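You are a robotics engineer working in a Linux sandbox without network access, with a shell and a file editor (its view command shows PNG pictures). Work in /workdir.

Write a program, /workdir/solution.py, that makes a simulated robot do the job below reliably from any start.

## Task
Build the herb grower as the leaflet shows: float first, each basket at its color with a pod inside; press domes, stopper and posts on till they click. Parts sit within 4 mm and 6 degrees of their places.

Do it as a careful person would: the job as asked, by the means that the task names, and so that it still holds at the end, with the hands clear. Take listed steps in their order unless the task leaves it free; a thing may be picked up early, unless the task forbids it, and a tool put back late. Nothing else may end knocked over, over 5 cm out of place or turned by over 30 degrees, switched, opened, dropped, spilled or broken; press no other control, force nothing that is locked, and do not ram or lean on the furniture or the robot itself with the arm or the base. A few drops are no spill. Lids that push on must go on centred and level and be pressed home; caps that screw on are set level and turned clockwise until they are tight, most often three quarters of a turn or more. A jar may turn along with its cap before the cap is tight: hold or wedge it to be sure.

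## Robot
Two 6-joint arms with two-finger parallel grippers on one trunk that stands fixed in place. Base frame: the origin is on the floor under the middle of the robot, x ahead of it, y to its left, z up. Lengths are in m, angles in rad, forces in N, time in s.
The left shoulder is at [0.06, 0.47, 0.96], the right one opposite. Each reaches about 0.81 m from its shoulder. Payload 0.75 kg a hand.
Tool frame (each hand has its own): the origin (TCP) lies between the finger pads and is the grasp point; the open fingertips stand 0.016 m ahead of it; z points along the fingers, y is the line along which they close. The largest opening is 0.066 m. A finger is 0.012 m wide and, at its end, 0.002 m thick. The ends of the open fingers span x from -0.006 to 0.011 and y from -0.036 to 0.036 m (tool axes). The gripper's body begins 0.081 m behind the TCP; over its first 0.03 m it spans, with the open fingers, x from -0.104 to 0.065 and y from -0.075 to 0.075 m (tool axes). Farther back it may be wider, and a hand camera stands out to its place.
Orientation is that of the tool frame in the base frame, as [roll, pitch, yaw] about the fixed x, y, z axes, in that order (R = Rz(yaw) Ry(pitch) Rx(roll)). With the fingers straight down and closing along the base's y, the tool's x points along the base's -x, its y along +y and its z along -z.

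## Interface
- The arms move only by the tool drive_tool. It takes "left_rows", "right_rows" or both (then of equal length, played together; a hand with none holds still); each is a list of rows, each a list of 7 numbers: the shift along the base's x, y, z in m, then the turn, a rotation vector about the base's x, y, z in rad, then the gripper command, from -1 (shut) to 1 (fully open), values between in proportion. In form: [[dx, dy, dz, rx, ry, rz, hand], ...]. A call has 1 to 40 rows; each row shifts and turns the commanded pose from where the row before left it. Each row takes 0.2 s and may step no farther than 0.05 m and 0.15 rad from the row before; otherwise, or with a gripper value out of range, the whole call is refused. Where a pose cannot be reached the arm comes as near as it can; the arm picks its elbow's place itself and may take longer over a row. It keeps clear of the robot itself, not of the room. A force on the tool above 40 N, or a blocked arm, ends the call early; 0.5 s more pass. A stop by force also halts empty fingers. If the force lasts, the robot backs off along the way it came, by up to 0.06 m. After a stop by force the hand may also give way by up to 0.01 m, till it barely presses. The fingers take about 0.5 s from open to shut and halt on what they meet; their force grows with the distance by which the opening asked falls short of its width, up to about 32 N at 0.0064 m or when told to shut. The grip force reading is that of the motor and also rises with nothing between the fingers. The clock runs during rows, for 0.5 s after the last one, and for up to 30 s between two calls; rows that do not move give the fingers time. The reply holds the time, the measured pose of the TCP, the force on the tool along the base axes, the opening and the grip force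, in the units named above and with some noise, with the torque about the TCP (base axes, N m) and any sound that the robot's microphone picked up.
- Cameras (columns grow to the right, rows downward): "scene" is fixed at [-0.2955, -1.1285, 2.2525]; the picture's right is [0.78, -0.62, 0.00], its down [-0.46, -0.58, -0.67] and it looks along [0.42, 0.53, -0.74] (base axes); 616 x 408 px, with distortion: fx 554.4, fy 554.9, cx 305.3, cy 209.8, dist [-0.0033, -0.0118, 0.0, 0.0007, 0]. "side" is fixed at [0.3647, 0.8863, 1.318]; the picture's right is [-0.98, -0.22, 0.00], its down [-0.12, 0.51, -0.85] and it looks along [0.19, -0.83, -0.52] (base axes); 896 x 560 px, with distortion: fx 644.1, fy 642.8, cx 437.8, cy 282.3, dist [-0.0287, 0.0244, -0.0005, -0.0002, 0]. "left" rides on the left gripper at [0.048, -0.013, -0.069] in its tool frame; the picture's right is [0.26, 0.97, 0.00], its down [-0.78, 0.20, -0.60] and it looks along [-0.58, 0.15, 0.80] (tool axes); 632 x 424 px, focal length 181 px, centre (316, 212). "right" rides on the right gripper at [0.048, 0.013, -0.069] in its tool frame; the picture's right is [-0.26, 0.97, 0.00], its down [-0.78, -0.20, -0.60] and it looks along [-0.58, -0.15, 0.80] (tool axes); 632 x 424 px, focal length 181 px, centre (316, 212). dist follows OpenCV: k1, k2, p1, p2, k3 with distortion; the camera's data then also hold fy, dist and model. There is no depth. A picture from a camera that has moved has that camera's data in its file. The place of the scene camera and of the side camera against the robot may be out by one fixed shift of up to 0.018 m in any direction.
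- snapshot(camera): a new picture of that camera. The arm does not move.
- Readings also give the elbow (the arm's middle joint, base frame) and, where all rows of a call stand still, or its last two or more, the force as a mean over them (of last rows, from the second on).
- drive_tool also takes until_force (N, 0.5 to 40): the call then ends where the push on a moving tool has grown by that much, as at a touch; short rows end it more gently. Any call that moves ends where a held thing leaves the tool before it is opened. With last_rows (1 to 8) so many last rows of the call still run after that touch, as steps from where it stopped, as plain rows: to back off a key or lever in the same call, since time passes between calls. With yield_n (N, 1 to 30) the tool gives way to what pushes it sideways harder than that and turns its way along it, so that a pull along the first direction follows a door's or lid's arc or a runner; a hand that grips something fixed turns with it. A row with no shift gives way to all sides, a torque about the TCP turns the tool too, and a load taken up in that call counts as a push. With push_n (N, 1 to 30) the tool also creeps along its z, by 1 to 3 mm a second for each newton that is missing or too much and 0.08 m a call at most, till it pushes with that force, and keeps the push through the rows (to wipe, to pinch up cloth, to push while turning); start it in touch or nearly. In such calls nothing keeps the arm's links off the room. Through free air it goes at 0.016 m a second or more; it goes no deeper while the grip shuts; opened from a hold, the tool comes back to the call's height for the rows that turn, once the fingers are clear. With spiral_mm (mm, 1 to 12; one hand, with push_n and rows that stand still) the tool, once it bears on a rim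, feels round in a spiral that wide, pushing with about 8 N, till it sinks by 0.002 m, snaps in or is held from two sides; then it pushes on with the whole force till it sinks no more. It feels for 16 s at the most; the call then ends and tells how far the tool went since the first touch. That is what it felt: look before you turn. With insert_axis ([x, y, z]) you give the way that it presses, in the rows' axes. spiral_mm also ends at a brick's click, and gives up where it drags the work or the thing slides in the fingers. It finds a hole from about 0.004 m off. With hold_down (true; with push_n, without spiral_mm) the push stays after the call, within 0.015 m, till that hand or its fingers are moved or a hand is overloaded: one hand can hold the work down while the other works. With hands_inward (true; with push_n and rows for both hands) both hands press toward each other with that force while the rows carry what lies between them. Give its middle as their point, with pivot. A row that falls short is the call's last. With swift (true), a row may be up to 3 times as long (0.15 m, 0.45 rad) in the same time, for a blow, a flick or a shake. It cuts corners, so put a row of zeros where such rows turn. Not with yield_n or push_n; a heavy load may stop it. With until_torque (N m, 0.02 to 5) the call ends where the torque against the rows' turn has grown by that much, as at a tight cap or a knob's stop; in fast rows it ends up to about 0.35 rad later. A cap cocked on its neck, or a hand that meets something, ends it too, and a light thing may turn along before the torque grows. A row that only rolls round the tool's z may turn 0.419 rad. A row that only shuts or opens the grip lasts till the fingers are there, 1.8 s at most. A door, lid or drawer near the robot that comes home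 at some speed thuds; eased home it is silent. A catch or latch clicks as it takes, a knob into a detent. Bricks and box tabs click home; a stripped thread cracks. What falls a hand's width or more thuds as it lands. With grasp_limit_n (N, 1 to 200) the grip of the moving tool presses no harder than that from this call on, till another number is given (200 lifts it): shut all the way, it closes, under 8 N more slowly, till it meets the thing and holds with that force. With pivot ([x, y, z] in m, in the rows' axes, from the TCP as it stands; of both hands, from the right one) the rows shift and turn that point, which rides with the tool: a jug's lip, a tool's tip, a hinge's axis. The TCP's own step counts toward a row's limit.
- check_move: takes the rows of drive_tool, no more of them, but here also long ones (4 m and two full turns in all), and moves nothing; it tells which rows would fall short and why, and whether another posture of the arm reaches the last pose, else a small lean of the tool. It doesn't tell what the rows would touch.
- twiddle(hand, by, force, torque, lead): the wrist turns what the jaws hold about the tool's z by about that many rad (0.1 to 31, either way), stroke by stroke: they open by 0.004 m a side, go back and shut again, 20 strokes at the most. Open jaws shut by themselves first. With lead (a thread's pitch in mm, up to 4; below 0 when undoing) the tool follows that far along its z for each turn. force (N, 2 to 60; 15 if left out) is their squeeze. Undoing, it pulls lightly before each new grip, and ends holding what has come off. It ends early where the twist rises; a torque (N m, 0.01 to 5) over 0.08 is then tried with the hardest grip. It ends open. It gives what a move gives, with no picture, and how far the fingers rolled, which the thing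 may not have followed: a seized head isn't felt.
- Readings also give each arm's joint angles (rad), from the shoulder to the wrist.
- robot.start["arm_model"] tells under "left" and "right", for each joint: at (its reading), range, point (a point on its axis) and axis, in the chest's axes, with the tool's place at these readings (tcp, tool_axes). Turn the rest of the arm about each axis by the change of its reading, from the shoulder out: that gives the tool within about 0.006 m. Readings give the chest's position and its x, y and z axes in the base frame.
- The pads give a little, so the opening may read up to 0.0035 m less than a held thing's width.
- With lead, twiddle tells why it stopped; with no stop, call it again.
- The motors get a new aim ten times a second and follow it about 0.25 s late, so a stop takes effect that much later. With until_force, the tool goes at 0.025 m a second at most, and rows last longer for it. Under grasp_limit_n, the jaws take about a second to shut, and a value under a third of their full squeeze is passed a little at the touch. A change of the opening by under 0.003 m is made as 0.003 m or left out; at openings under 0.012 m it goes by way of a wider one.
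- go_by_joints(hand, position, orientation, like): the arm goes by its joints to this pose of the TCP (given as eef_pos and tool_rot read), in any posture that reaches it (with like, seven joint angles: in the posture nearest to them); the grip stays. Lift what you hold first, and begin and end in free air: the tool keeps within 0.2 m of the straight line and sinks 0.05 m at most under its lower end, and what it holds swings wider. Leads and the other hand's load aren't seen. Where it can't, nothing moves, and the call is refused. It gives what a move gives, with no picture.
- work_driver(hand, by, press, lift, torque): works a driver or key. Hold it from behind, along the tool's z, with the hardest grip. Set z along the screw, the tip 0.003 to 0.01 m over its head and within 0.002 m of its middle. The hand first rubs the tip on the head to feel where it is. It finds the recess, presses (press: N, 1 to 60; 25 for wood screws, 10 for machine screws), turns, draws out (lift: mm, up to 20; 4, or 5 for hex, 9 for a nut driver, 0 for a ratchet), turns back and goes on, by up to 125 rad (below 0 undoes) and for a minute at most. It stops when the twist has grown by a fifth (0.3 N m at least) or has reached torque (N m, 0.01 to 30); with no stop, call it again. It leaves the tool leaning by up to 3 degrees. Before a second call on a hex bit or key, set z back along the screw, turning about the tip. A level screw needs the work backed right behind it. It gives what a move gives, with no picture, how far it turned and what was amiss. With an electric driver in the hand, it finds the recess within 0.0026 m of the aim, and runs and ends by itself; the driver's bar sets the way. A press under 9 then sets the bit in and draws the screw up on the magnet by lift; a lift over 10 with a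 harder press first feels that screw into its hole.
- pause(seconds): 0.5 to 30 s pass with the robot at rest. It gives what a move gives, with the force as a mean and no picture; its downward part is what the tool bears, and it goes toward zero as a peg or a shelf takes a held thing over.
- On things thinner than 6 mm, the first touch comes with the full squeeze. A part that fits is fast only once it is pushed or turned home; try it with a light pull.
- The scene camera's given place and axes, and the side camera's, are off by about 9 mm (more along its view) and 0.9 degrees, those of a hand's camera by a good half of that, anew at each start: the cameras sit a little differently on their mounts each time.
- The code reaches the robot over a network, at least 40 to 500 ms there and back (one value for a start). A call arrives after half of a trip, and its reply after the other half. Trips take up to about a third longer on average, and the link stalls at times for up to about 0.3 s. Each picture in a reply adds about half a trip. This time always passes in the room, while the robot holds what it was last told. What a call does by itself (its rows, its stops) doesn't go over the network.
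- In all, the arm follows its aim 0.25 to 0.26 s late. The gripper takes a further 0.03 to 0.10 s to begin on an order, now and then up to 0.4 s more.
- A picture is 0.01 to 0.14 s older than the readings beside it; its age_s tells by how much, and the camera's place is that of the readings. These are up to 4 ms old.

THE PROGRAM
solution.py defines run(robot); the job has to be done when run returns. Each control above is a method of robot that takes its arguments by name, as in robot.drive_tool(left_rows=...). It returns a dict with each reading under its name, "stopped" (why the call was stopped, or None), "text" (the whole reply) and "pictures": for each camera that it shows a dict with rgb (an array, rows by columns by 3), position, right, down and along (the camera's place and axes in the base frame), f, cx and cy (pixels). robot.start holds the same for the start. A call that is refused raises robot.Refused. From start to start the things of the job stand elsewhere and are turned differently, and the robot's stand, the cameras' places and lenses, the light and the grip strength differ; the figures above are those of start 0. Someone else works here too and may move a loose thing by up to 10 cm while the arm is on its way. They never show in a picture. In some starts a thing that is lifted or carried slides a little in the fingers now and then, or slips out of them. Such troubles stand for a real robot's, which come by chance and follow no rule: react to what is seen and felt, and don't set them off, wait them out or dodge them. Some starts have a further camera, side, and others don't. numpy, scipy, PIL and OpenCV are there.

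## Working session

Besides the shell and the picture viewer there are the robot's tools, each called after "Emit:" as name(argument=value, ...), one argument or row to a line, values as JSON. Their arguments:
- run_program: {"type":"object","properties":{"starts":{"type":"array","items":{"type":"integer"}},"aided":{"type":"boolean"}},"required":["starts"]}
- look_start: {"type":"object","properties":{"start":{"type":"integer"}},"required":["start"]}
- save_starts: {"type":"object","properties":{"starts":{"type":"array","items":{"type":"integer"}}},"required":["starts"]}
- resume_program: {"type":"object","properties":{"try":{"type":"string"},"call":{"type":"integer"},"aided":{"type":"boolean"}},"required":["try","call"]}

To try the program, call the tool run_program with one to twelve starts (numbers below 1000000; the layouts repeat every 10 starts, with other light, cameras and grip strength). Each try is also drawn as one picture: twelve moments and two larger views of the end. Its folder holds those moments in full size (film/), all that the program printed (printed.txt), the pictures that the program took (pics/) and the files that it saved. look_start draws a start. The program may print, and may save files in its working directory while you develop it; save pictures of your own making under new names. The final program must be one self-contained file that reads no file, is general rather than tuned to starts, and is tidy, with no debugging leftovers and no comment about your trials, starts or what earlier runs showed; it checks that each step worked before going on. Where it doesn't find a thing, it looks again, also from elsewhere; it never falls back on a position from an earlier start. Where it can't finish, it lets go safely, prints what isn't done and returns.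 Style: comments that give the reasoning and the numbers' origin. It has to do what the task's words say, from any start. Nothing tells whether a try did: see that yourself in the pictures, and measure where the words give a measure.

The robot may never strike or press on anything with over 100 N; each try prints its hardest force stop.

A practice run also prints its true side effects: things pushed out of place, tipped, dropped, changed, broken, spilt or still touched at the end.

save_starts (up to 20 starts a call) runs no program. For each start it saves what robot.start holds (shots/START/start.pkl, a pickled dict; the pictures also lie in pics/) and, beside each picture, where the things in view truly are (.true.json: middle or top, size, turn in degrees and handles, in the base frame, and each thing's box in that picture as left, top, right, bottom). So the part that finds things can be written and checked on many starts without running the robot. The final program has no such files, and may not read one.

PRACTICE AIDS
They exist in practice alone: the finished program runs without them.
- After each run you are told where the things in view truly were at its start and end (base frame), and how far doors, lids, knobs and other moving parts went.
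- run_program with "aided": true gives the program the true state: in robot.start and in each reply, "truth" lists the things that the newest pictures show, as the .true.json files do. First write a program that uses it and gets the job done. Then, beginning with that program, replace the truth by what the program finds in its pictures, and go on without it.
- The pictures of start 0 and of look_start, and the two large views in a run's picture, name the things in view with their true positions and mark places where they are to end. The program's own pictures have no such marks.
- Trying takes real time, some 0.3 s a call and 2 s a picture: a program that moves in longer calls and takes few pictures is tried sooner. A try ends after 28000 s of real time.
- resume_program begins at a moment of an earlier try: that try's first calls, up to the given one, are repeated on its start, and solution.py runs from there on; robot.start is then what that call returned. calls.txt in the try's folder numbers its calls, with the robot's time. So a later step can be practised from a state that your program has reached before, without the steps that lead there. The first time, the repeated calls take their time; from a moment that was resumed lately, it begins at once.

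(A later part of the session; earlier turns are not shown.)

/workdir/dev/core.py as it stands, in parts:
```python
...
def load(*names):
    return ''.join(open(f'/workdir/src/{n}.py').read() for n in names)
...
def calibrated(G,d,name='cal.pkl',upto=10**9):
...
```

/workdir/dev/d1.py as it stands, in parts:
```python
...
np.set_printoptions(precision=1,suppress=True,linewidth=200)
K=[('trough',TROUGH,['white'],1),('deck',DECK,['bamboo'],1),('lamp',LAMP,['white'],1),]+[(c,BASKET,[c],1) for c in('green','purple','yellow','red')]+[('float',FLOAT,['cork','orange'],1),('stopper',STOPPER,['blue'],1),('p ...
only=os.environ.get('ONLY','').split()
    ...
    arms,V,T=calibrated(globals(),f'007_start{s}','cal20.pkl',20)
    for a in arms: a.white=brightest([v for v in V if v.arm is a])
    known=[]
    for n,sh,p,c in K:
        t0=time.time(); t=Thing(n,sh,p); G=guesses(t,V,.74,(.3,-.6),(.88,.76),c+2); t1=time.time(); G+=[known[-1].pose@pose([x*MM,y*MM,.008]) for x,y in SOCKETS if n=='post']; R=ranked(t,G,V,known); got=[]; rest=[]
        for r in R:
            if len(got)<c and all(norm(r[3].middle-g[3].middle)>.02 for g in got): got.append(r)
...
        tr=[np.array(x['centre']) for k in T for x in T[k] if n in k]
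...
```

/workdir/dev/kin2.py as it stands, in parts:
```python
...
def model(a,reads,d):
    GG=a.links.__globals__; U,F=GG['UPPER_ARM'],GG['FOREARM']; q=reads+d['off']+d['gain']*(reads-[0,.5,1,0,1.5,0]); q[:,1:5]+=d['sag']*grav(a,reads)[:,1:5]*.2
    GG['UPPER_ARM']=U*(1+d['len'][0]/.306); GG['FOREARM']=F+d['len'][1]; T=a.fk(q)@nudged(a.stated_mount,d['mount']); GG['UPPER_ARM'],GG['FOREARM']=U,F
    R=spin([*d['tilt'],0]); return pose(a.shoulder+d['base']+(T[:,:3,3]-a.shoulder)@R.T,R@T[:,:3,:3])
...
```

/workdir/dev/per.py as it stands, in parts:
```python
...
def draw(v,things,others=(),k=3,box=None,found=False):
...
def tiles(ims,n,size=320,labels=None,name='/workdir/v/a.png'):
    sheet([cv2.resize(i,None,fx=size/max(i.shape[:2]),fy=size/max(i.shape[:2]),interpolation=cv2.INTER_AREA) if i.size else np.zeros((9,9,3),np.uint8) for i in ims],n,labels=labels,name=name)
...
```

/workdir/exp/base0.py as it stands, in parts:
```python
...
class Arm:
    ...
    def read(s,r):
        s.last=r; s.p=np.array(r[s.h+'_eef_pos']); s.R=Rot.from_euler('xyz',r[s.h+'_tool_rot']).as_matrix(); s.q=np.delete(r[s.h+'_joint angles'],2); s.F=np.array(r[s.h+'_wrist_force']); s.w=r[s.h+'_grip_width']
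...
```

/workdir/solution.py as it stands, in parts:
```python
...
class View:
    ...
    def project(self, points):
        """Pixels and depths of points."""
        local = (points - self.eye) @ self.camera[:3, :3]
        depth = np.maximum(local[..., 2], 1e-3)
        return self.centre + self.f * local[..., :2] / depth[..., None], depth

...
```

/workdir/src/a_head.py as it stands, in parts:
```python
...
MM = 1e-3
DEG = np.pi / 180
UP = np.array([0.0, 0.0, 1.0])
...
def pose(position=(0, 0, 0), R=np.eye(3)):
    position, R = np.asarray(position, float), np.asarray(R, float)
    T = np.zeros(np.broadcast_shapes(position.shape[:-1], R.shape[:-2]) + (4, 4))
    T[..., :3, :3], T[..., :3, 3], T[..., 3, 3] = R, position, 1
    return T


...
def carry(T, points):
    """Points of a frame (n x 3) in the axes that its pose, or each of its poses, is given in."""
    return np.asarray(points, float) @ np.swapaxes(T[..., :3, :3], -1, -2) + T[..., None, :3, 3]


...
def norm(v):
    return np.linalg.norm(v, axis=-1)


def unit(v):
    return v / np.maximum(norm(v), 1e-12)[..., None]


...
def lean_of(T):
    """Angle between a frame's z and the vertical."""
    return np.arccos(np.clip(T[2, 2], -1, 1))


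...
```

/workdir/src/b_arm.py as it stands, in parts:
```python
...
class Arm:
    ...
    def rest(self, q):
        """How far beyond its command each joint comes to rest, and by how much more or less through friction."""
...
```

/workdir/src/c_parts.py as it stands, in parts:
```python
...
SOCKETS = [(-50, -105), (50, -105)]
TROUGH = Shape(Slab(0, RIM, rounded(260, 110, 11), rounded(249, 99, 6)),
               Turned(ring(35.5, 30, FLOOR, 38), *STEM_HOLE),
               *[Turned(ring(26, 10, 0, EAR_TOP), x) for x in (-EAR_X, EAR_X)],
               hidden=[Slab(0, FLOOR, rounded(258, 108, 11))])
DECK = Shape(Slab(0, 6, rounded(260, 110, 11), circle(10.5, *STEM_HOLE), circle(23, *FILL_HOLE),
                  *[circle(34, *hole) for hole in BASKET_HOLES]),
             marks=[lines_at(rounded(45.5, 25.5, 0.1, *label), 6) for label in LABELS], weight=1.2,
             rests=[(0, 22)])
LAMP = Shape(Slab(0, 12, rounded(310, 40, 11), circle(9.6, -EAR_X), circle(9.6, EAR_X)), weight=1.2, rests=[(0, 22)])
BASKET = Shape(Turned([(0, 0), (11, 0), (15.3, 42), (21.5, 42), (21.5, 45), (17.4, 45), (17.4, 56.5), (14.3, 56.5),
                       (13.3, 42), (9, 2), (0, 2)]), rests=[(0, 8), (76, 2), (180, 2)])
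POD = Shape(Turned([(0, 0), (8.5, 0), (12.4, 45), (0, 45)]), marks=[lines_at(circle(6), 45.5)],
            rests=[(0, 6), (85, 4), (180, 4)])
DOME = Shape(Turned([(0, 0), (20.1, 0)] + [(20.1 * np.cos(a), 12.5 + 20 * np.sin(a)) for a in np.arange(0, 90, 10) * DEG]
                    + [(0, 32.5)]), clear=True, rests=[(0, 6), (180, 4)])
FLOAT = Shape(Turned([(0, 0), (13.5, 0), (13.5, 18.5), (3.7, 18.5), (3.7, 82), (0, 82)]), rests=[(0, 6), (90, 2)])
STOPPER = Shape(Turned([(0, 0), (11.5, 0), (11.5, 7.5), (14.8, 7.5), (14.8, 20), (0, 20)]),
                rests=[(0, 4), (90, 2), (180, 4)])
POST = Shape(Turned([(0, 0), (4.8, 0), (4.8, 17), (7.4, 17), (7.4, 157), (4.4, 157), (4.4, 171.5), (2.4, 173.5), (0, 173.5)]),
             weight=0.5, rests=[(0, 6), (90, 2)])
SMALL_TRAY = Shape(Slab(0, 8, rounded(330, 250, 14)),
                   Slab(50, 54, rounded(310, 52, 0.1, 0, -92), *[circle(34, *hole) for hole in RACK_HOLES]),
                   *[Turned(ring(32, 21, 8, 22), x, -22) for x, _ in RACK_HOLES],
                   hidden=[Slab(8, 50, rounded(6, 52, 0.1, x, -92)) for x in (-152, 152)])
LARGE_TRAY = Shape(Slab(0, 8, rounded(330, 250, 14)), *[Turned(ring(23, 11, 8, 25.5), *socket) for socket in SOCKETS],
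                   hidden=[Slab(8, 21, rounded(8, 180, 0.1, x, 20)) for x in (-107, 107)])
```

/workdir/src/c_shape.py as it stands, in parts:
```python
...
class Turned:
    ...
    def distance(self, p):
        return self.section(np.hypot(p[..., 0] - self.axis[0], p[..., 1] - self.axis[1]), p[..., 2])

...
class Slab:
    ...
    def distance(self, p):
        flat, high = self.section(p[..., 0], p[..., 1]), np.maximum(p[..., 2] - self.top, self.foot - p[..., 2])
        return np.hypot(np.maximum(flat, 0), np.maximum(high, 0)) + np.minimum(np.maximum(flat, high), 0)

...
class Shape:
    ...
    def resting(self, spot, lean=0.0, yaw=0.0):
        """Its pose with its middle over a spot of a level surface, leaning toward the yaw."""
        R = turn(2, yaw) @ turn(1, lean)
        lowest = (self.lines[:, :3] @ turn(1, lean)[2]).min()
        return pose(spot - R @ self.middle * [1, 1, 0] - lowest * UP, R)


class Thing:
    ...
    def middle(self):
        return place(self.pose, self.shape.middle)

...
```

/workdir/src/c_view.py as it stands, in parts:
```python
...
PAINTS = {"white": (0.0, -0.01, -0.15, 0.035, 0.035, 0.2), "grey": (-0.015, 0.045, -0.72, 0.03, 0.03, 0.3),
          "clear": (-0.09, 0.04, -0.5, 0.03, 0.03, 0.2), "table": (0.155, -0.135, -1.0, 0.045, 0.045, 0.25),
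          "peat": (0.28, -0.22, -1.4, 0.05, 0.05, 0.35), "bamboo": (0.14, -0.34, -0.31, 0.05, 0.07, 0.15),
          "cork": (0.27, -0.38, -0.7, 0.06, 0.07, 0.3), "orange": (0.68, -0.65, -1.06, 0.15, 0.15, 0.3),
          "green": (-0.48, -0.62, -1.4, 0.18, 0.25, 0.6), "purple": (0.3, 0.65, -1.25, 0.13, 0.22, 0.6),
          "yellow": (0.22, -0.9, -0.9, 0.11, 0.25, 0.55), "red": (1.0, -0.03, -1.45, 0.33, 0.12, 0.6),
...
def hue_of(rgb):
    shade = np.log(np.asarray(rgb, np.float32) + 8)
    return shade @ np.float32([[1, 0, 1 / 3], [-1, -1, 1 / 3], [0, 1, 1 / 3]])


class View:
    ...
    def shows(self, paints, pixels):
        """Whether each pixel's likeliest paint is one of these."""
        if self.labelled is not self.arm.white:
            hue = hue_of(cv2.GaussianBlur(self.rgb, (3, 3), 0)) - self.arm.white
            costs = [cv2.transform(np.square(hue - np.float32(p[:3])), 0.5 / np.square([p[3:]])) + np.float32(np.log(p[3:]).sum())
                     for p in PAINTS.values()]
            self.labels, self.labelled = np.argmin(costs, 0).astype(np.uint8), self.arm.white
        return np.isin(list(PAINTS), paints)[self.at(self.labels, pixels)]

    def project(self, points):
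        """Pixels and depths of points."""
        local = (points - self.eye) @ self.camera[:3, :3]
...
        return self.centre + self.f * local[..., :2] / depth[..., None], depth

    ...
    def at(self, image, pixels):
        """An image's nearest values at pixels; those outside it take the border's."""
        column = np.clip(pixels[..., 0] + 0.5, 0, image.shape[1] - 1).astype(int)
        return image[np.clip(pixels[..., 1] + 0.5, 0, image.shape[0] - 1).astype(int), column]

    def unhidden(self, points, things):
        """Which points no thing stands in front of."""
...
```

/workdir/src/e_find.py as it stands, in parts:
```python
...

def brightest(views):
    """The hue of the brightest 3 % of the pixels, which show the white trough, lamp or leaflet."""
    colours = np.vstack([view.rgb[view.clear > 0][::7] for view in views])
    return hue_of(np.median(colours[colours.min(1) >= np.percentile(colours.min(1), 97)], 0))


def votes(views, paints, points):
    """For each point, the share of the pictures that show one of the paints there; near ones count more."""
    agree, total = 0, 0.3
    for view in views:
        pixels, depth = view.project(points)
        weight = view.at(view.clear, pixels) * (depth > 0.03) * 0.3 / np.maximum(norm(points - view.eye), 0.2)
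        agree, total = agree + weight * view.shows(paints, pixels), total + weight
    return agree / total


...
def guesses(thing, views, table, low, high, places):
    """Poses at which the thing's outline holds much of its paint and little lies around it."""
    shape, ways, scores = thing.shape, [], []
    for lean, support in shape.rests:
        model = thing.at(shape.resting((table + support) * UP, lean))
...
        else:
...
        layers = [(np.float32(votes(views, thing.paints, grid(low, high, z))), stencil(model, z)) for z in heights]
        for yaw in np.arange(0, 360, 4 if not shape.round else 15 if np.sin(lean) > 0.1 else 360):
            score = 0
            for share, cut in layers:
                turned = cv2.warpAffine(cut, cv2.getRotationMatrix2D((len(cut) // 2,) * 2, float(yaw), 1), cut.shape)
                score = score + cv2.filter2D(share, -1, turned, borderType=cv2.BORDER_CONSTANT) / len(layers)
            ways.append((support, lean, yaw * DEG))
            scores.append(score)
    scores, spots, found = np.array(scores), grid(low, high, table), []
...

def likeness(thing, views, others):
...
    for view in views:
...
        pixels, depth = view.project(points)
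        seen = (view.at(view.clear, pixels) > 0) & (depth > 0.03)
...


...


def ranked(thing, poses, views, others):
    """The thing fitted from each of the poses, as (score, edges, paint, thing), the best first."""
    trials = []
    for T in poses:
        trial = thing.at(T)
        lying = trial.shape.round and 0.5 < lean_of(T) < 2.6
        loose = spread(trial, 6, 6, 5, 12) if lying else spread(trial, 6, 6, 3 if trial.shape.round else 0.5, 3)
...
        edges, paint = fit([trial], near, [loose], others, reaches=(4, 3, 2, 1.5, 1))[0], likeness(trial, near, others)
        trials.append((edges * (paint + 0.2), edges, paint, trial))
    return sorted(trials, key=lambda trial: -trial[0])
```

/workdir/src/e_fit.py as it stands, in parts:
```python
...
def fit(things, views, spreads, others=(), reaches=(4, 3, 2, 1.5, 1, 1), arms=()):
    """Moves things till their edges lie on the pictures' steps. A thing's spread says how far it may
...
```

```bash
cd /workdir; python - <<'E'
s=open('src/e_find.py').read()
s=s.replace('''        top = carry(model.pose, shape.skin)[:, 2].max()
        heights = table + support + (top - table - support) * np.array([0.3, 0.6, 0.88]) if shape.round else [top - 2 * MM]
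''','''        if shape.round:
            heights = table + support + np.ptp(carry(model.pose, shape.skin)[:, 2]) * np.array([0.3, 0.6, 0.88])
        else:
            heights = [table + support + shape.solids[0].top - 2 * MM]
''')
a=s.index('def likeness'); b=s.index('def ranked')
s=s[:a]+'''def likeness(thing, views, others):
    """How well the thing's outline and the patch of its paint overlap in the pictures, 0 to 1."""
    radius = thing.shape.radius
    across, depths = np.linspace(-1.15, 1.15, 15) * radius, np.arange(-radius, radius, 3 * MM)
    both, either = 0, 5
    for view in views:
        sight = unit(thing.middle - view.eye)
        u = unit(np.cross(sight, view.camera[:3, 1] + view.camera[:3, 0]))
        points = (thing.middle + across[:, None, None] * u + across[:, None] * np.cross(sight, u)).reshape(-1, 3)
        pixels, depth = view.project(points)
        seen = (view.at(view.clear, pixels) > 0) & (depth > 0.03)
        if seen.any():
            walk = points[seen, None] + depths[:, None] * unit(points[seen] - view.eye)[:, None]
            solid = thing.distance(walk, 0) < 0
            covered, painted = solid.any(1), view.shows(thing.paints, pixels[seen])
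            first = np.where(covered[:, None], walk[np.arange(len(walk)), solid.argmax(1)], points[seen])
            counts = view.unhidden(first, others)
            both, either = both + (covered & painted)[counts].sum(), either + (covered | painted)[counts].sum()
    return both / either


'''+s[b:]
s=s.replace('''        near = sorted(views, key=lambda view: norm(view.eye - trial.middle))[:12]
''','''        near = showing(trial, views)[:12]
''').replace('''def ranked(''','''def showing(thing, views):
    """The pictures that show a good part of the thing, the nearest first."""
    points = carry(thing.pose, thing.shape.skin)
    views = [view for view in views if view.at(view.clear, view.project(points)[0]).mean() > 0.3]
    return sorted(views, key=lambda view: norm(view.eye - thing.middle))


def ranked(''')
open('src/e_find.py','w').write(s)
s=open('src/c_view.py').read()
s=s.replace('''        depth = np.maximum(local[..., 2], 1e-3)
        return self.centre + self.f * local[..., :2] / depth[..., None], depth''','''        depth = np.maximum(local[..., 2], 1e-6)
        return self.centre + self.f * local[..., :2] / depth[..., None], depth''')
open('src/c_view.py','w').write(s)
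s=open('dev/d1.py').read()
s=s.replace("""('large',LARGE_TRAY,['grey','clear','bamboo','white'],1),('small',SMALL_TRAY,['grey','clear'],1)]""","]").replace("('post',POST,['grey'],2)]","('small',SMALL_TRAY,['grey','clear'],1),('large',LARGE_TRAY,['grey','clear','bamboo'],1),('post',POST,['grey'],2)]")
s=s.replace("t1=time.time(); R=","t1=time.time(); G+=[known[-1].pose@pose([x*MM,y*MM,.008]) for x,y in SOCKETS if n=='post']; R=")
s=s.replace("            else: rest.append(r)","            elif all(norm(r[3].middle-g[3].middle)>.004 or norm(r[3].pose[:3,2 if sh.round else 0]-g[3].pose[:3,2 if sh.round else 0])>.3 for g in got+rest): rest.append(r)")
open('dev/d1.py','w').write(s)
E
cd dev; (python d1.py 20 21 22 23 24 > /tmp/a.txt & python d1.py 25 26 27 28 29 > /tmp/b.txt; wait); cat /tmp/a.txt /tmp/b.txt | sort -s -k2,2 | awk '{$3="";$4="";print}' | cut -c1-150
```

```text
20 deck   0.89/0.67 l1 d4 << 0.42/0.59 l1 d4 | 0.30/0.52 l2 d9
21 deck   0.95/0.61 l1 d2 << 0.38/0.55 l1 d4 | 0.38/0.54 l1 d8
22 deck   0.94/0.68 l0 d5 << 0.39/0.59 l0 d5
23 deck   0.90/0.42 l0 d4 << 0.48/0.40 l1 d3
24 deck   0.93/0.41 l1 d12 << 0.47/0.37 l1 d12 | 0.46/0.38 l1 d17
25 deck   0.93/0.51 l0 d4 << 0.44/0.46 l1 d4 | 0.39/0.49 l1 d8
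26 deck   0.87/0.63 l0 d10 << 0.45/0.57 l1 d11
27 deck   0.93/0.59 l0 d2 << 0.45/0.55 l2 d4 | 0.37/0.52 l1 d8
28 deck   0.93/0.64 l0 d1 << 0.42/0.59 l0 d1
29 deck   0.92/0.63 l0 d6 << 0.44/0.55 l0 d6 | 0.40/0.51 l0 d11
20 dome   0.70/0.76 l5 d6 | 0.65/0.82 l2 d5 | 0.61/0.84 l2 d7 | 0.61/0.77 l5 d5 <<
21 dome   0.63/0.45 l6 d5 | 0.63/0.42 l8 d5 | 0.67/0.36 l3 d3 | 0.68/0.34 l4 d3 << 0.46/0.50 l9 d580 | 0.49/0.31 l18 d687
22 dome   0.68/0.53 l0 d4 | 0.62/0.60 l3 d5 | 0.61/0.56 l3 d5 | 0.70/0.43 l6 d5 <<
23 dome   0.74/0.73 l3 d2 | 0.62/0.89 l2 d3 | 0.54/0.80 l3 d2 | 0.57/0.64 l3 d2 <<
24 dome   0.62/0.68 l7 d8 | 0.63/0.60 l2 d7 | 0.58/0.57 l3 d9 | 0.67/0.30 l12 d5 <<
25 dome   0.63/0.74 l4 d3 | 0.57/0.81 l2 d2 | 0.53/0.81 l4 d3 | 0.52/0.74 l3 d3 <<
26 dome   0.71/0.84 l5 d8 | 0.57/0.87 l3 d7 | 0.58/0.81 l8 d7 | 0.56/0.83 l4 d6 <<
27 dome   0.58/0.68 l5 d3 | 0.61/0.51 l4 d3 | 0.48/0.66 l3 d3 | 0.50/0.61 l6 d3 <<
28 dome   0.64/0.89 l3 d2 | 0.61/0.84 l2 d3 | 0.57/0.89 l4 d4 | 0.54/0.85 l3 d3 <<
29 dome   0.66/0.72 l4 d4 | 0.62/0.77 l7 d3 | 0.61/0.74 l3 d3 | 0.59/0.68 l5 d4 <<
20 float   0.85/0.70 l0 d6 << 0.52/0.37 l85 d24 | 0.53/0.35 l86 d24
21 float   0.90/0.66 l2 d3 << 0.54/0.38 l90 d36 | 0.54/0.35 l90 d24
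22 float   0.92/0.61 l0 d4 << 0.57/0.41 l3 d11 | 0.53/0.39 l88 d38
23 float   0.91/0.71 l0 d3 << 0.49/0.37 l85 d30 | 0.50/0.35 l86 d32
24 float   0.94/0.70 l0 d7 << 0.61/0.31 l3 d14 | 0.53/0.32 l87 d33
25 float   0.91/0.63 l0 d3 << 0.50/0.38 l87 d31 | 0.49/0.34 l92 d33
26 float   0.90/0.68 l1 d8 << 0.68/0.62 l1 d8 | 0.51/0.40 l88 d33
27 float   0.67/0.60 l86 d2 << 0.48/0.38 l87 d4 | 0.50/0.32 l85 d28
28 float   0.94/0.64 l0 d2 << 0.60/0.49 l2 d8 | 0.50/0.37 l96 d36
29 float   0.78/0.66 l0 d5 << 0.52/0.40 l88 d36 | 0.55/0.34 l93 d27
20 green   0.77/0.67 l2 d6 << 0.55/0.42 l76 d15 | 0.57/0.37 l74 d13
21 green   0.69/0.58 l1 d7 << 0.63/0.55 l1 d10 | 0.54/0.37 l177 d24
22 green   0.64/0.53 l0 d10 << 0.54/0.46 l0 d19 | 0.50/0.33 l175 d25
23 green   0.81/0.67 l1 d3 << 0.53/0.41 l177 d9 | 0.55/0.25 l76 d783
24 green   0.67/0.59 l2 d8 << 0.54/0.36 l76 d757 | 0.49/0.39 l77 d760
25 green   0.70/0.67 l1 d3 << 0.50/0.37 l176 d13 | 0.45/0.32 l78 d763
26 green   0.80/0.70 l0 d6 << 0.47/0.38 l177 d8 | 0.49/0.25 l76 d768
27 green   0.56/0.66 l2 d4 << 0.55/0.35 l75 d773 | 0.47/0.34 l80 d769
28 green   0.79/0.67 l1 d3 << 0.67/0.58 l1 d6 | 0.54/0.36 l178 d13
29 green   0.74/0.59 l1 d4 << 0.57/0.37 l178 d18 | 0.47/0.36 l78 d768
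20 lamp   0.89/0.30 l0 d4 << 0.88/0.30 l0 d4
21 lamp   0.95/0.26 l1 d2 << 0.95/0.26 l1 d1
22 lamp   0.92/0.36 l0 d5 << 0.92/0.36 l0 d5
23 lamp   0.90/0.28 l1 d3 << 0.89/0.28 l1 d3
24 lamp   0.90/0.27 l1 d10 << 0.90/0.27 l1 d10
25 lamp   0.88/0.30 l1 d3 << 0.87/0.29 l1 d3
26 lamp   0.90/0.32 l1 d10 << 0.90/0.32 l1 d10
27 lamp   0.94/0.31 l1 d3 << 0.93/0.28 l1 d3
28 lamp   0.87/0.32 l1 d1 << 0.88/0.32 l1 d1
29 lamp   0.93/0.39 l0 d5 << 0.93/0.39 l0 d5
20 large   0.70/0.78 l0 [ 576.7 -232. 751. ] << 0.38/0.79 l0 [ 576.8 -232.1 750.6] | 0.36/0.62 l0 [ 582.1 -210.2 751.8]
21 large   0.89/0.58 l0 [ 575.2 -254.4 755.4] << 0.52/0.66 l0 [ 575.2 -253.4 756. ] | 0.56/0.24 l2 [ 636. -253.8 752.3]
22 large   0.84/0.82 l0 [ 625.5 -303.4 754.8] << 0.45/0.83 l0 [ 625.5 -302.8 755. ] | 0.29/0.79 l0 [ 625.5 -306.9 754.5]
23 large   0.66/0.77 l1 [ 538.9 -164.1 751.2] << 0.66/0.76 l2 [ 543. -163.7 751. ] | 0.36/0.83 l0 [ 538.8 -164.4 750.9]
24 large   0.74/0.82 l1 [ 575.3 -158.9 756.1] << 0.41/0.73 l0 [ 576.7 -158.8 755.1] | 0.30/0.27 l1 [ 617.2 -130. 753.5]
25 large   0.70/0.68 l0 [ 574.6 -162. 751. ] << 0.42/0.65 l0 [ 575.3 -162.4 751.2] | 0.32/0.66 l1 [ 572.9 -141.2 754.3]
26 large   0.63/0.82 l0 [ 517.3 -109.1 752.1] << 0.48/0.79 l0 [ 517.6 -109.3 751.9] | 0.23/0.49 l2 [ 552. -134.1 754.1]
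27 large   0.60/0.80 l1 [ 521.7 -108.8 755.5] << 0.46/0.69 l1 [ 574. -108.9 755.7] | 0.45/0.64 l0 [ 524.4 -108.8 754.3]
28 large   0.64/0.76 l0 [ 523.9 -103.6 751.9] << 0.40/0.76 l2 [521.8 -93.3 753.5] | 0.46/0.63 l0 [ 523.7 -103.7 751.1]
29 large   0.88/0.70 l0 [576.9 375.4 749.4] << 0.76/0.75 l1 [ 568.9 -261.2 750.5] | 0.79/0.70 l0 [577. 375.3 749.6]
20 pod   0.90/0.49 l0 d7 | 0.78/0.57 l0 d7 | 0.86/0.48 l1 d6 | 0.89/0.46 l1 d6 << 0.66/0.48 l175 d10 | 0.66/0.47 l170 d8
21 pod   0.91/0.56 l0 d5 | 0.95/0.48 l0 d3 | 0.95/0.40 l1 d4 | 0.82/0.47 l1 d4 << 0.65/0.48 l170 d6 | 0.60/0.44 l179 d5
22 pod   0.88/0.47 l2 d4 | 0.83/0.49 l1 d5 | 0.84/0.47 l1 d4 | 0.85/0.40 l1 d4 << 0.65/0.37 l177 d5 | 0.67/0.33 l178 d5
23 pod   0.82/0.59 l0 d2 | 0.93/0.48 l1 d2 | 0.90/0.49 l0 d1 | 0.82/0.54 l1 d2 << 0.60/0.47 l174 d2 | 0.56/0.48 l174 d1
24 pod   0.91/0.54 l1 d6 | 0.86/0.57 l2 d6 | 0.74/0.56 l1 d6 | 0.79/0.46 l3 d3 << 0.71/0.41 l176 d6 | 0.70/0.38 l178 d5
25 pod   0.89/0.59 l1 d3 | 0.83/0.58 l0 d3 | 0.85/0.53 l1 d3 | 0.80/0.50 l0 d2 << 0.63/0.42 l177 d4 | 0.66/0.36 l177 d4
26 pod   0.89/0.56 l1 d7 | 0.87/0.53 l1 d7 | 0.88/0.51 l1 d6 | 0.82/0.49 l1 d7 << 0.61/0.45 l172 d7 | 0.63/0.37 l177 d7
27 pod   0.83/0.59 l0 d3 | 0.79/0.49 l1 d3 | 0.78/0.47 l0 d3 | 0.86/0.38 l2 d3 << 0.52/0.41 l177 d6 | 0.51/0.40 l177 d2
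28 pod   0.93/0.41 l1 d3 | 0.87/0.43 l1 d2 | 0.82/0.47 l0 d3 | 0.85/0.39 l1 d2 << 0.54/0.40 l175 d6 | 0.55/0.38 l173 d5
29 pod   0.90/0.46 l1 d3 | 0.76/0.53 l1 d4 | 0.72/0.55 l1 d3 | 0.70/0.51 l1 d3 << 0.72/0.42 l174 d6 | 0.68/0.39 l177 d3
20 post   0.56/0.36 l92 [ 660. -114.6 744.8] | 0.57/0.21 l88 [730. 421.5 747.8] << 0.56/0.36 l89 [ 658.6 -114.4 744.7] | 0.58/0.20 l92 [729.9 421. 748
21 post   0.71/0.24 l91 [ 545.2 -136.3 748.2] | 0.52/0.24 l89 [ 497.7 -136.4 747.5] << 0.69/0.25 l90 [ 545. -136.6 748.8] | 0.44/0.22 l91 [ 483.8 -137
22 post   0.32/0.24 l88 [ 468. -345. 751.] | 0.38/0.11 l90 [645.4 317.3 748.7] << 0.30/0.24 l94 [ 468.2 -344.2 749.7] | 0.35/0.11 l91 [707.3 319.1 747
23 post   0.56/0.21 l90 [678.1 518.5 743.6] | 0.53/0.19 l91 [ 875. -358.2 746.7] << 0.53/0.21 l91 [677.1 519. 744.5] | 0.55/0.18 l91 [ 876.8 -354.9 74
24 post   0.53/0.23 l89 [501.8 -40.7 746.8] | 0.43/0.18 l88 [ 484.2 -275.3 750.4] << 0.52/0.22 l91 [499.4 -40.7 746.8] | 0.42/0.18 l92 [ 484.4 -275.5 
25 post   0.54/0.18 l91 [729.3 517.9 745.9] | 0.47/0.19 l90 [ 489.3 -279.9 750.1] << 0.52/0.18 l89 [727.1 516.4 748. ] | 0.48/0.17 l90 [ 489.1 -279.8 
26 post   0.53/0.16 l91 [663.5 585.7 749.4] | 0.34/0.15 l91 [358.4 569.4 745.5] << 0.44/0.15 l88 [660.7 585.7 752.2] | 0.32/0.15 l89 [358.4 569.3 745.
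27 post   0.53/0.12 l91 [672.1 576.5 755.5] | 0.39/0.18 l93 [367. 578.6 747. ] << 0.50/0.14 l90 [672.7 577.2 754.9] | 0.39/0.17 l88 [367.7 577.2 747.7
28 post   0.56/0.50 l90 [678.5 -61.3 747.1] | 0.49/0.13 l90 [669.9 572. 753.3] << 0.54/0.50 l91 [678.3 -58.7 747.2] | 0.46/0.14 l90 [670.2 572.6 752.6
29 post   0.52/0.57 l88 [ 724.6 -212.8 744.6] | 0.52/0.52 l93 [730.6 417.8 746.1] << 0.50/0.57 l91 [ 723.7 -212.5 745.8] | 0.53/0.50 l88 [730.8 418.9 
20 purple   0.78/0.64 l0 d6 << 0.69/0.57 l0 d7 | 0.46/0.46 l81 d736
21 purple   0.88/0.64 l1 d4 << 0.50/0.43 l78 d751 | 0.53/0.35 l72 d753
22 purple   0.81/0.74 l82 d5 << 0.47/0.64 l80 d6 | 0.47/0.61 l78 d9
23 purple   0.84/0.64 l2 d3 << 0.48/0.44 l81 d762 | 0.44/0.43 l77 d762
24 purple   0.71/0.66 l0 d5 << 0.57/0.50 l80 d756 | 0.55/0.52 l83 d752
25 purple   0.79/0.71 l1 d3 << 0.47/0.45 l78 d757 | 0.48/0.40 l77 d759
26 purple   0.80/0.66 l1 d7 << 0.57/0.57 l2 d9 | 0.53/0.31 l83 d775
27 purple   0.60/0.53 l2 d3 << 0.52/0.40 l79 d760 | 0.54/0.36 l86 d773
28 purple   0.61/0.62 l2 d4 << 0.42/0.44 l81 d755 | 0.51/0.29 l173 d754
29 purple   0.74/0.61 l0 d4 << 0.45/0.50 l77 d761 | 0.45/0.46 l80 d758
20 red   0.82/0.68 l1 d7 << 0.60/0.36 l178 d15 | 0.54/0.35 l79 d14
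21 red   0.82/0.68 l1 d5 << 0.67/0.34 l79 d756 | 0.61/0.36 l179 d8
22 red   0.68/0.65 l2 d5 << 0.50/0.36 l84 d764 | 0.50/0.36 l178 d18
23 red   0.86/0.75 l1 d2 << 0.57/0.41 l79 d760 | 0.47/0.42 l178 d8
24 red   0.68/0.66 l2 d6 << 0.62/0.39 l79 d768 | 0.50/0.40 l173 d754
25 red   0.78/0.76 l0 d3 << 0.52/0.40 l179 d10 | 0.46/0.29 l79 d762
26 red   0.84/0.75 l0 d6 << 0.52/0.41 l81 d771 | 0.51/0.39 l178 d4
27 red   0.61/0.67 l1 d3 << 0.57/0.40 l83 d769 | 0.56/0.35 l79 d770
28 red   0.80/0.72 l1 d3 << 0.52/0.37 l83 d756 | 0.51/0.35 l180 d9
29 red   0.65/0.56 l1 d3 << 0.56/0.33 l179 d12 | 0.48/0.35 l79 d763
20 small   0.87/0.87 l0 [ 576.4 -232. 765.1] << 0.31/0.79 l1 [ 576.8 -231.6 767.5] | 0.31/0.62 l1 [ 581.6 -209.8 767.7]
21 small   0.90/0.69 l1 [ 574.8 -254. 769.5] << 0.43/0.57 l1 [ 633.3 -253.7 768.1] | 0.30/0.71 l1 [ 576.1 -253.3 769.3]
22 small   0.82/0.78 l0 [ 625.1 -302.8 769.1] << 0.58/0.79 l0 [ 626.5 -306.7 766.9] | 0.34/0.77 l0 [ 626. -303.9 769. ]
23 small   0.86/0.88 l1 [ 541.1 -163.8 763.8] << 0.26/0.77 l0 [ 541.3 -164.6 765.9] | 0.25/0.76 l1 [ 534.9 -165. 768.1]
24 small   0.88/0.87 l0 [ 575.4 -159.2 769.9] << 0.30/0.80 l0 [ 575.7 -159.6 769.1] | 0.32/0.53 l0 [ 617.7 -132. 767.5]
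25 small   0.87/0.76 l0 [ 575.3 -162.6 765.8] << 0.30/0.64 l1 [ 574. -141.7 766.4] | 0.28/0.71 l0 [ 574.6 -162.4 766.5]
26 small   0.86/0.90 l0 [ 517.5 -109.1 766.1] << 0.26/0.80 l1 [ 517.5 -109. 767.3] | 0.21/0.60 l0 [ 501.4 -117.3 768. ]
27 small   0.77/0.84 l0 [ 525.1 -109.1 768.9] << 0.50/0.82 l1 [ 520.9 -108.8 768.2] | 0.41/0.68 l0 [ 575.7 -109.1 768.8]
28 small   0.89/0.86 l0 [ 523.3 -104. 765.9] << 0.42/0.76 l1 [523.2 -94.9 767.2] | 0.31/0.78 l0 [ 522.6 -102.7 767.1]
29 small   0.76/0.90 l0 [ 569. -261.4 765. ] << 0.40/0.69 l1 [ 618. -261.8 766.2] | 0.32/0.81 l0 [ 568.1 -258.4 766.3]
20 stopper   0.90/0.83 l2 [467.8 -82.9 750.6] << 0.73/0.79 l171 [467.8 -82.6 755.3] | 0.67/0.78 l82 [467.8 -80.5 753.9]
21 stopper   0.91/0.89 l1 [ 470.5 -154.9 761.4] << 0.66/0.83 l81 [ 471. -153.1 763.5] | 0.63/0.82 l91 [ 470.8 -153.5 763.2]
22 stopper   0.93/0.86 l0 [ 584.4 -179.1 761.2] << 0.63/0.81 l84 [ 586.6 -178.7 763.8] | 0.59/0.80 l172 [ 586.8 -177.9 762.6]
23 stopper   0.92/0.81 l1 [399.8 -65.4 757.6] << 0.70/0.80 l77 [400. -63.5 760.1] | 0.63/0.74 l76 [399.6 -67.8 760. ]
24 stopper   0.89/0.74 l1 [446. 0.1 754. ] << 0.72/0.73 l171 [446.3 0.4 758.3] | 0.70/0.72 l81 [446.2 2.2 757. ]
25 stopper   0.71/0.82 l89 [558. -14.7 754.1] << 0.71/0.81 l4 [557.6 -13.6 751.7] | 0.74/0.75 l87 [557.6 -9. 753.3]
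26 stopper   0.73/0.79 l6 [482.7 30.5 751.1] << 0.72/0.79 l79 [482.6 27.4 753.7] | 0.60/0.75 l89 [483.4 29.6 753.4]
27 stopper   0.85/0.86 l3 [474.6 -6.4 761.2] << 0.58/0.80 l84 [474.4 -4.2 763.8] | 0.58/0.79 l70 [476.3 -3.1 762. ]
28 stopper   0.94/0.82 l1 [429.6 60.1 750.6] << 0.65/0.81 l80 [430.7 61.5 754.2] | 0.64/0.80 l176 [429.6 59.9 755.5]
29 stopper   0.86/0.78 l2 [459.9 -92. 750.8] << 0.68/0.76 l175 [459.5 -91.5 754.4] | 0.63/0.75 l83 [459.7 -93. 754.8]
20 trough   0.75/0.57 l0 d4 << 0.64/0.57 l1 d4 | 0.27/0.31 l1 d37
21 trough   0.36/0.15 l0 d342 << 0.36/0.16 l0 d344 | 0.33/0.15 l1 d345
22 trough   0.45/0.57 l0 d26 << 0.44/0.57 l1 d25 | 0.31/0.13 l1 d255
23 trough   0.82/0.65 l0 d3 << 0.65/0.66 l1 d3 | 0.45/0.35 l0 d339
24 trough   0.54/0.53 l0 d26 << 0.51/0.53 l0 d27 | 0.52/0.51 l1 d32
25 trough   0.77/0.55 l0 d3 << 0.60/0.55 l0 d3
26 trough   0.81/0.59 l0 d9 << 0.63/0.59 l0 d9
27 trough   0.78/0.60 l0 d2 << 0.71/0.61 l0 d1
28 trough   0.76/0.61 l0 d2 << 0.55/0.61 l0 d2 | 0.23/0.16 l1 d727
29 trough   0.79/0.69 l0 d5 << 0.68/0.69 l0 d5
20 yellow   0.71/0.64 l73 d6 << 0.64/0.60 l75 d37 | 0.61/0.59 l74 d23
21 yellow   0.66/0.55 l2 d9 << 0.48/0.51 l75 d759 | 0.45/0.56 l76 d765
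22 yellow   0.67/0.50 l1 d11 << 0.45/0.48 l178 d763 | 0.43/0.51 l78 d764
23 yellow   0.79/0.62 l1 d3 << 0.56/0.44 l77 d771 | 0.48/0.54 l74 d759
24 yellow   0.74/0.69 l73 d7 << 0.66/0.56 l78 d20 | 0.68/0.53 l75 d34
25 yellow   0.70/0.62 l2 d3 << 0.53/0.39 l80 d777 | 0.42/0.51 l78 d764
26 yellow   0.76/0.65 l1 d6 << 0.47/0.45 l82 d783 | 0.45/0.48 l74 d774
27 yellow   0.72/0.77 l73 d5 << 0.56/0.56 l75 d28 | 0.53/0.58 l76 d27
28 yellow   0.80/0.58 l76 d3 << 0.45/0.54 l83 d851 | 0.40/0.58 l80 d849
29 yellow   0.61/0.60 l77 d7 << 0.66/0.52 l72 d7 | 0.65/0.53 l72 d24
```

```bash
cd /workdir; python - <<'E'
s=open('src/e_find.py').read()
s=s.replace("heights = [table + support + shape.solids[0].top - 2 * MM]","heights = table + support + np.array([1 * MM, shape.solids[0].top - 1 * MM])")
a=s.index('def brightest'); b=s.index('def votes')
s=s[:a]+'''def white_of(views):
    """What a camera makes of white: the brightest 3 % of its pixels show the trough, lamp or leaflet.
    The cast is taken from those that are not overexposed."""
    def brightest(colours):
        return hue_of(np.median(colours[colours.min(1) >= np.percentile(colours.min(1), 97)], 0))

    colours = np.vstack([view.rgb[view.clear > 0][::7] for view in views])
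    return np.append(brightest(colours[colours.max(1) < 245])[:2], brightest(colours)[2])


'''+s[b:]
s=s.replace('''        trials.append((edges * (paint + 0.2), edges, paint, trial))
''','''        skin = carry(trial.pose, trial.shape.skin)
        if not any((other.distance(skin) < -2 * MM).mean() > 0.15 for other in others):
            trials.append((edges * (paint + 0.2), edges, paint, trial))
''')
open('src/e_find.py','w').write(s)
s=open('src/c_view.py').read()
s=s.replace('''np.argmin(costs, 0).astype(np.uint8), self.arm.white
''','''np.argmin(costs, 0).astype(np.uint8), self.arm.white
            self.labels[(self.rgb.min(-1) > 215) & (self.rgb.max(-1) > 250)] = list(PAINTS).index("white")
''')
open('src/c_view.py','w').write(s)
s=open('dev/d1.py').read().replace('brightest','white_of')
s=s.replace("        tr=[np","        if only and n in only and 0: pass\n        tr=[np")
open('dev/d1.py','w').write(s)
E
cd dev; export ONLY="trough large post"; (python d1.py 20 21 22 23 24 > /tmp/a.txt & python d1.py 25 26 27 28 29 > /tmp/b.txt; wait); cat /tmp/a.txt /tmp/b.txt | sort -s -k2,2 | awk '{$3="";$4="";print}' | cut -c1-170
```

```text
20 large   0.70/0.77 l0 [ 576.7 -232. 751. ] << 0.38/0.79 l0 [ 576.8 -232.1 750.6] | 0.36/0.62 l0 [ 582.1 -210.2 751.8]
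21 large   0.91/0.71 l0 [ 575.3 -254.3 755.4] << 0.53/0.75 l0 [ 575.3 -253.5 756. ] | 0.63/0.29 l2 [ 527. -254.8 753. ]
22 large   0.84/0.81 l0 [ 625.5 -303.4 754.8] << 0.88/0.68 l0 [628.9 329.5 751.9] | 0.85/0.69 l0 [628.8 329.7 751.9]
23 large   0.68/0.75 l1 [ 541.1 -163.9 750.4] << 0.40/0.81 l1 [ 542.1 -164. 750.1] | 0.26/0.60 l0 [ 528.2 -138.4 752.6]
24 large   0.74/0.80 l1 [ 575.4 -158.9 756.1] << 0.41/0.69 l0 [ 576.6 -158.8 755.1] | 0.33/0.32 l1 [ 622.8 -143.3 754. ]
25 large   0.70/0.74 l0 [ 574.6 -162. 751. ] << 0.42/0.75 l0 [ 575.3 -162.4 751.2] | 0.33/0.77 l1 [ 574. -144.6 753.9]
26 large   0.63/0.81 l0 [ 517.3 -109.1 752.1] << 0.48/0.79 l0 [ 517.6 -109.3 751.9] | 0.24/0.43 l0 [ 500.2 -117.2 752.1]
27 large   0.60/0.80 l1 [ 521.7 -108.8 755.5] << 0.46/0.69 l1 [ 574. -108.9 755.7] | 0.45/0.64 l0 [ 524.4 -108.8 754.3]
28 large   0.64/0.76 l0 [ 523.9 -103.6 751.9] << 0.42/0.74 l1 [ 524.6 -103.6 751.6] | 0.40/0.76 l2 [521.8 -93.3 753.5]
29 large   0.88/0.70 l0 [576.9 375.4 749.4] << 0.77/0.76 l1 [ 569.1 -261.2 750.5] | 0.79/0.70 l0 [577. 375.3 749.6]
20 post   0.57/0.20 l88 [730. 421.6 747.8] | 0.39/0.22 l87 [ 419.7 -279.8 744.5] << 0.57/0.19 l92 [729.9 420.9 747.9] | 0.41/0.21 l88 [ 419.2 -179.6 745.6]
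21 post   0.46/0.20 l92 [ 418.1 -192.2 749.4] | 0.44/0.00 l1 [ 526.3 -359.2 836.7] << 0.45/0.19 l87 [ 418.1 -192.7 749.7] | 0.34/0.01 l1 [ 624.4 -359.4 837.1]
22 post   0.33/0.24 l88 [ 468.2 -349.5 751. ] | 0.32/0.16 l93 [ 468.5 -254.8 753.3] << 0.29/0.25 l93 [ 468.4 -349.3 750. ] | 0.31/0.16 l86 [ 468.3 -253.9 753.3]
23 post   0.56/0.21 l90 [678.1 518.5 743.6] | 0.55/0.18 l89 [ 876.3 -355.7 745.5] << 0.53/0.20 l91 [677.1 519. 744.5] | 0.53/0.19 l91 [ 875. -358.2 746.7]
24 post   0.68/0.17 l88 [739.7 516.6 749.3] | 0.52/0.13 l91 [424.3 520.4 747.4] << 0.67/0.17 l91 [740. 515.9 748.9] | 0.51/0.13 l89 [424.4 521. 747.6]
25 post   0.54/0.19 l91 [729.3 517.9 745.9] | 0.33/0.08 l91 [567.5 469.4 748.9] << 0.52/0.18 l89 [727.1 516.4 748. ] | 0.31/0.08 l90 [567.5 469.5 749. ]
26 post   0.53/0.16 l91 [663.5 585.7 749.4] | 0.34/0.15 l91 [358.4 569.4 745.5] << 0.44/0.15 l88 [660.7 585.7 752.2] | 0.32/0.15 l89 [358.4 569.3 745.6]
27 post   0.53/0.12 l91 [672.1 576.5 755.5] | 0.39/0.18 l93 [367. 578.6 747. ] << 0.50/0.13 l90 [672.7 577.2 754.9] | 0.39/0.17 l88 [367.7 577.2 747.7]
28 post   0.56/0.50 l90 [678.5 -61.3 747.1] | 0.50/0.14 l89 [673.1 572.3 750.1] << 0.54/0.50 l91 [678.3 -58.7 747.2] | 0.53/0.09 l89 [ 874.7 -301.2 748. ]
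29 post   0.52/0.58 l88 [ 724.6 -212.8 744.6] | 0.52/0.52 l93 [730.6 417.8 746.1] << 0.50/0.59 l91 [ 723.7 -212.5 745.8] | 0.28/0.48 l96 [422.4 427.3 748.2]
20 trough   0.75/0.57 l0 d4 << 0.64/0.57 l1 d4
21 trough   0.65/0.69 l1 d5 << 0.53/0.67 l1 d6 | 0.30/0.39 l0 d33
22 trough   0.74/0.65 l0 d4 << 0.62/0.66 l0 d4
23 trough   0.82/0.65 l0 d3 << 0.65/0.66 l1 d3 | 0.45/0.35 l0 d339
24 trough   0.83/0.61 l0 d8 << 0.67/0.60 l0 d8 | 0.39/0.24 l0 d322
25 trough   0.77/0.56 l0 d3 << 0.60/0.56 l0 d3 | 0.27/0.31 l0 d31
26 trough   0.81/0.60 l0 d9 << 0.63/0.60 l0 d9 | 0.53/0.59 l1 d8
27 trough   0.70/0.60 l0 d2 << 0.69/0.60 l0 d2 | 0.40/0.30 l0 d380
28 trough   0.57/0.60 l1 d3 << 0.45/0.61 l0 d3 | 0.38/0.24 l1 d300
29 trough   0.79/0.70 l0 d5 << 0.64/0.69 l0 d5 | 0.63/0.70 l0 d3
```

```bash
cd /workdir; python - <<'E'
s=open('src/e_find.py').read()
s=s.replace('''        edges, paint = fit([trial], near, [loose], others, reaches=(4, 3, 2, 1.5, 1))[0], likeness(trial, near, others)
''','''        reaches = (4, 3, 2, 1.5, 1) if trial.shape.round else (6, 5, 4, 4, 3, 2, 1.5, 1)
        edges, paint = fit([trial], near, [loose], others, reaches)[0], likeness(trial, near, others)
''')
open('src/e_find.py','w').write(s)
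s=open('dev/d1.py').read()
s=s.replace("G=guesses(t,V,.74,(.3,-.6),(.88,.76),c+2)","W=((.3,-.6),(.88,.76)) if n!='large' else (known[1].middle[:2]-.3,known[1].middle[:2]+.3); G=guesses(t,V,.74,*W,c+2) if n!='post' else []")
open('dev/d1.py','w').write(s)
E
cd dev; export ONLY="trough large post"; (python d1.py 20 21 22 23 24 > /tmp/a.txt & python d1.py 25 26 27 28 29 > /tmp/b.txt; wait); cat /tmp/a.txt /tmp/b.txt | sort -s -k2,2 | awk '{$3="";$4="";print}' | cut -c1-130
cat >> per.py <<'E'
SHP={'trough':TROUGH,'deck':DECK,'lamp':LAMP,'float':FLOAT,'stopper':STOPPER,'pod':POD,'dome':DOME,'post':POST,'small':SMALL_TRAY,'large':LARGE_TRAY}
def found(s): return [Thing(n,SHP.get(n,BASKET),(),T) for n,T in pickle.load(open(rd(f'007_start{s}')+'/found.pkl','rb'))]
E
cat > o1.py <<'E'
from per import *
ims=[];lab=[]
for s,n,k in [(25,'stopper',4),(26,'stopper',4),(20,'post',2),(25,'post',2),(22,'purple',2),(28,'yellow',2),(27,'float',2),(24,'dome',0)]:
    arms,V,T=calibrated(globals(),f'007_start{s}','cal.pkl',44); K=found(s)
    for t in [t for t in K if t.name==n][:1]:
        W=showing(t,V)[:10]
        G=[t.pose] if n!='stopper' else [STOPPER.resting(t.middle*[1,1,0]+.74*UP,np.pi/2,y) for y in np.arange(0,6.28,.52)]
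        R=ranked(t,G,V,[o for o in K if o is not t]); print(s,n,[(round(r[1],2),round(lean_of(r[3].pose)/DEG)) for r in R]); t=R[0][3]
        for v in W[:k]: ims.append(draw(v,[t],[o for o in K if o.name!=n],k=6,box=True)); lab.append(f'{s} {n}')
tiles(ims,6,300,lab)
E
python o1.py
```

```text
20 large   0.86/0.64 l0 [575.6 375.8 752.3] << 0.73/0.69 l0 [574.6 375.9 752. ] | 0.73/0.48 l1 [528.8 375.8 751.8]
21 large   0.90/0.63 l0 [572.8 375.5 757.1] << 0.83/0.63 l0 [572.9 375.4 757.4] | 0.67/0.55 l1 [608.2 375.8 755.3]
22 large   0.89/0.69 l0 [628.9 329.6 751.8] << 0.85/0.69 l0 [628.8 329.8 751.8] | 0.64/0.51 l0 [673.4 330.8 752.1]
23 large   0.86/0.63 l0 [523.7 472.7 748. ] << 0.81/0.65 l0 [523.7 472.4 747.7] | 0.49/0.49 l2 [525.2 432.4 748.7]
24 large   0.90/0.70 l0 [581.5 471.7 755.7] << 0.82/0.70 l0 [581.6 471.3 756.1] | 0.52/0.47 l2 [541.1 513. 749.4]
25 large   0.78/0.70 l0 [574.6 473.1 750.3] << 0.57/0.71 l1 [574.9 473.5 752.1] | 0.51/0.44 l1 [534.3 513.8 748.1]
26 large   0.88/0.70 l0 [515.1 529.9 751.2] << 0.78/0.71 l0 [515. 529.9 751.3] | 0.44/0.55 l1 [472.7 566.5 748.1]
27 large   0.88/0.73 l0 [523.3 528.3 753.5] << 0.80/0.73 l0 [523.7 528. 754. ] | 0.44/0.52 l1 [480.8 567.1 750.4]
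28 large   0.83/0.72 l0 [521.4 525.8 751.1] << 0.71/0.72 l0 [521.2 526. 751. ] | 0.51/0.54 l1 [561.6 565.9 748.5]
29 large   0.88/0.70 l0 [576.9 375.4 749.4] << 0.79/0.70 l0 [577. 375.3 749.6] | 0.38/0.60 l3 [592.2 375. 744.9]
20 post   0.21/0.00 l1 [526. 481.3 832.9] | 0.20/0.01 l2 [627. 482.9 831.9] <<
21 post   0.26/0.01 l1 [522.8 481.5 839.6] | 0.22/0.00 l0 [621.2 480.7 838.6] <<
22 post   0.28/0.01 l1 [576.8 434.5 834.7] | 0.22/0.01 l2 [678. 437.5 832.8] <<
23 post   0.32/0.03 l1 [475.4 578.3 827.7] | 0.28/0.00 l1 [576.5 578.9 828.9] <<
24 post   0.26/0.00 l4 [530.9 575.3 844. ] | 0.20/0.00 l4 [632. 575.6 843.6] <<
25 post   0.82/0.04 l0 [624.5 367.9 833.5] | 0.84/0.02 l0 [524.4 368.6 834.5] <<
26 post   0.24/0.00 l3 [456.9 632.5 834.1] | 0.18/0.00 l1 [557.5 637.4 833.7] <<
27 post   0.27/0.04 l3 [471.5 634.1 836.9] | 0.16/0.00 l5 [573.6 638.1 837.9] <<
28 post   0.31/0.00 l1 [471.6 632.3 833.3] | 0.18/0.01 l0 [573.7 635.1 826. ] <<
29 post   0.29/0.00 l1 [528.7 481.6 832.6] | 0.23/0.00 l1 [626.8 480.1 830.2] <<
20 trough   0.74/0.57 l0 d4 << 0.64/0.58 l1 d5
21 trough   0.75/0.70 l1 d3 << 0.64/0.70 l1 d3 | 0.31/0.40 l1 d33
22 trough   0.74/0.65 l0 d4 << 0.60/0.65 l0 d4
23 trough   0.82/0.66 l0 d3 << 0.65/0.65 l0 d3 | 0.46/0.35 l1 d341
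24 trough   0.82/0.61 l0 d8 << 0.65/0.60 l0 d8 | 0.39/0.24 l1 d321
25 trough   0.76/0.55 l0 d4 << 0.58/0.56 l1 d3 | 0.27/0.31 l1 d33
26 trough   0.79/0.60 l1 d8 << 0.62/0.60 l1 d8
27 trough   0.75/0.62 l0 d2 << 0.65/0.61 l1 d1 | 0.44/0.30 l2 d365
28 trough   0.71/0.62 l1 d2 << 0.49/0.61 l0 d2 | 0.38/0.24 l1 d299
29 trough   0.79/0.69 l0 d5 << 0.66/0.70 l0 d5Traceback (most recent call last):
  File "/workdir/dev/o1.py", line 8, in <module>
    R=ranked(t,G,V,[o for o in K if o is not t]); print(s,n,[(round(r[1],2),round(lean_of(r[3].pose)/DEG)) for r in R]); t=R[0][3]
  File "<string>", line 472, in ranked
  File "<string>", line 449, in likeness
  File "<string>", line 394, in shows
  File "<string>", line 408, in at
AttributeError: 'NoneType' object has no attribute 'shape'
```

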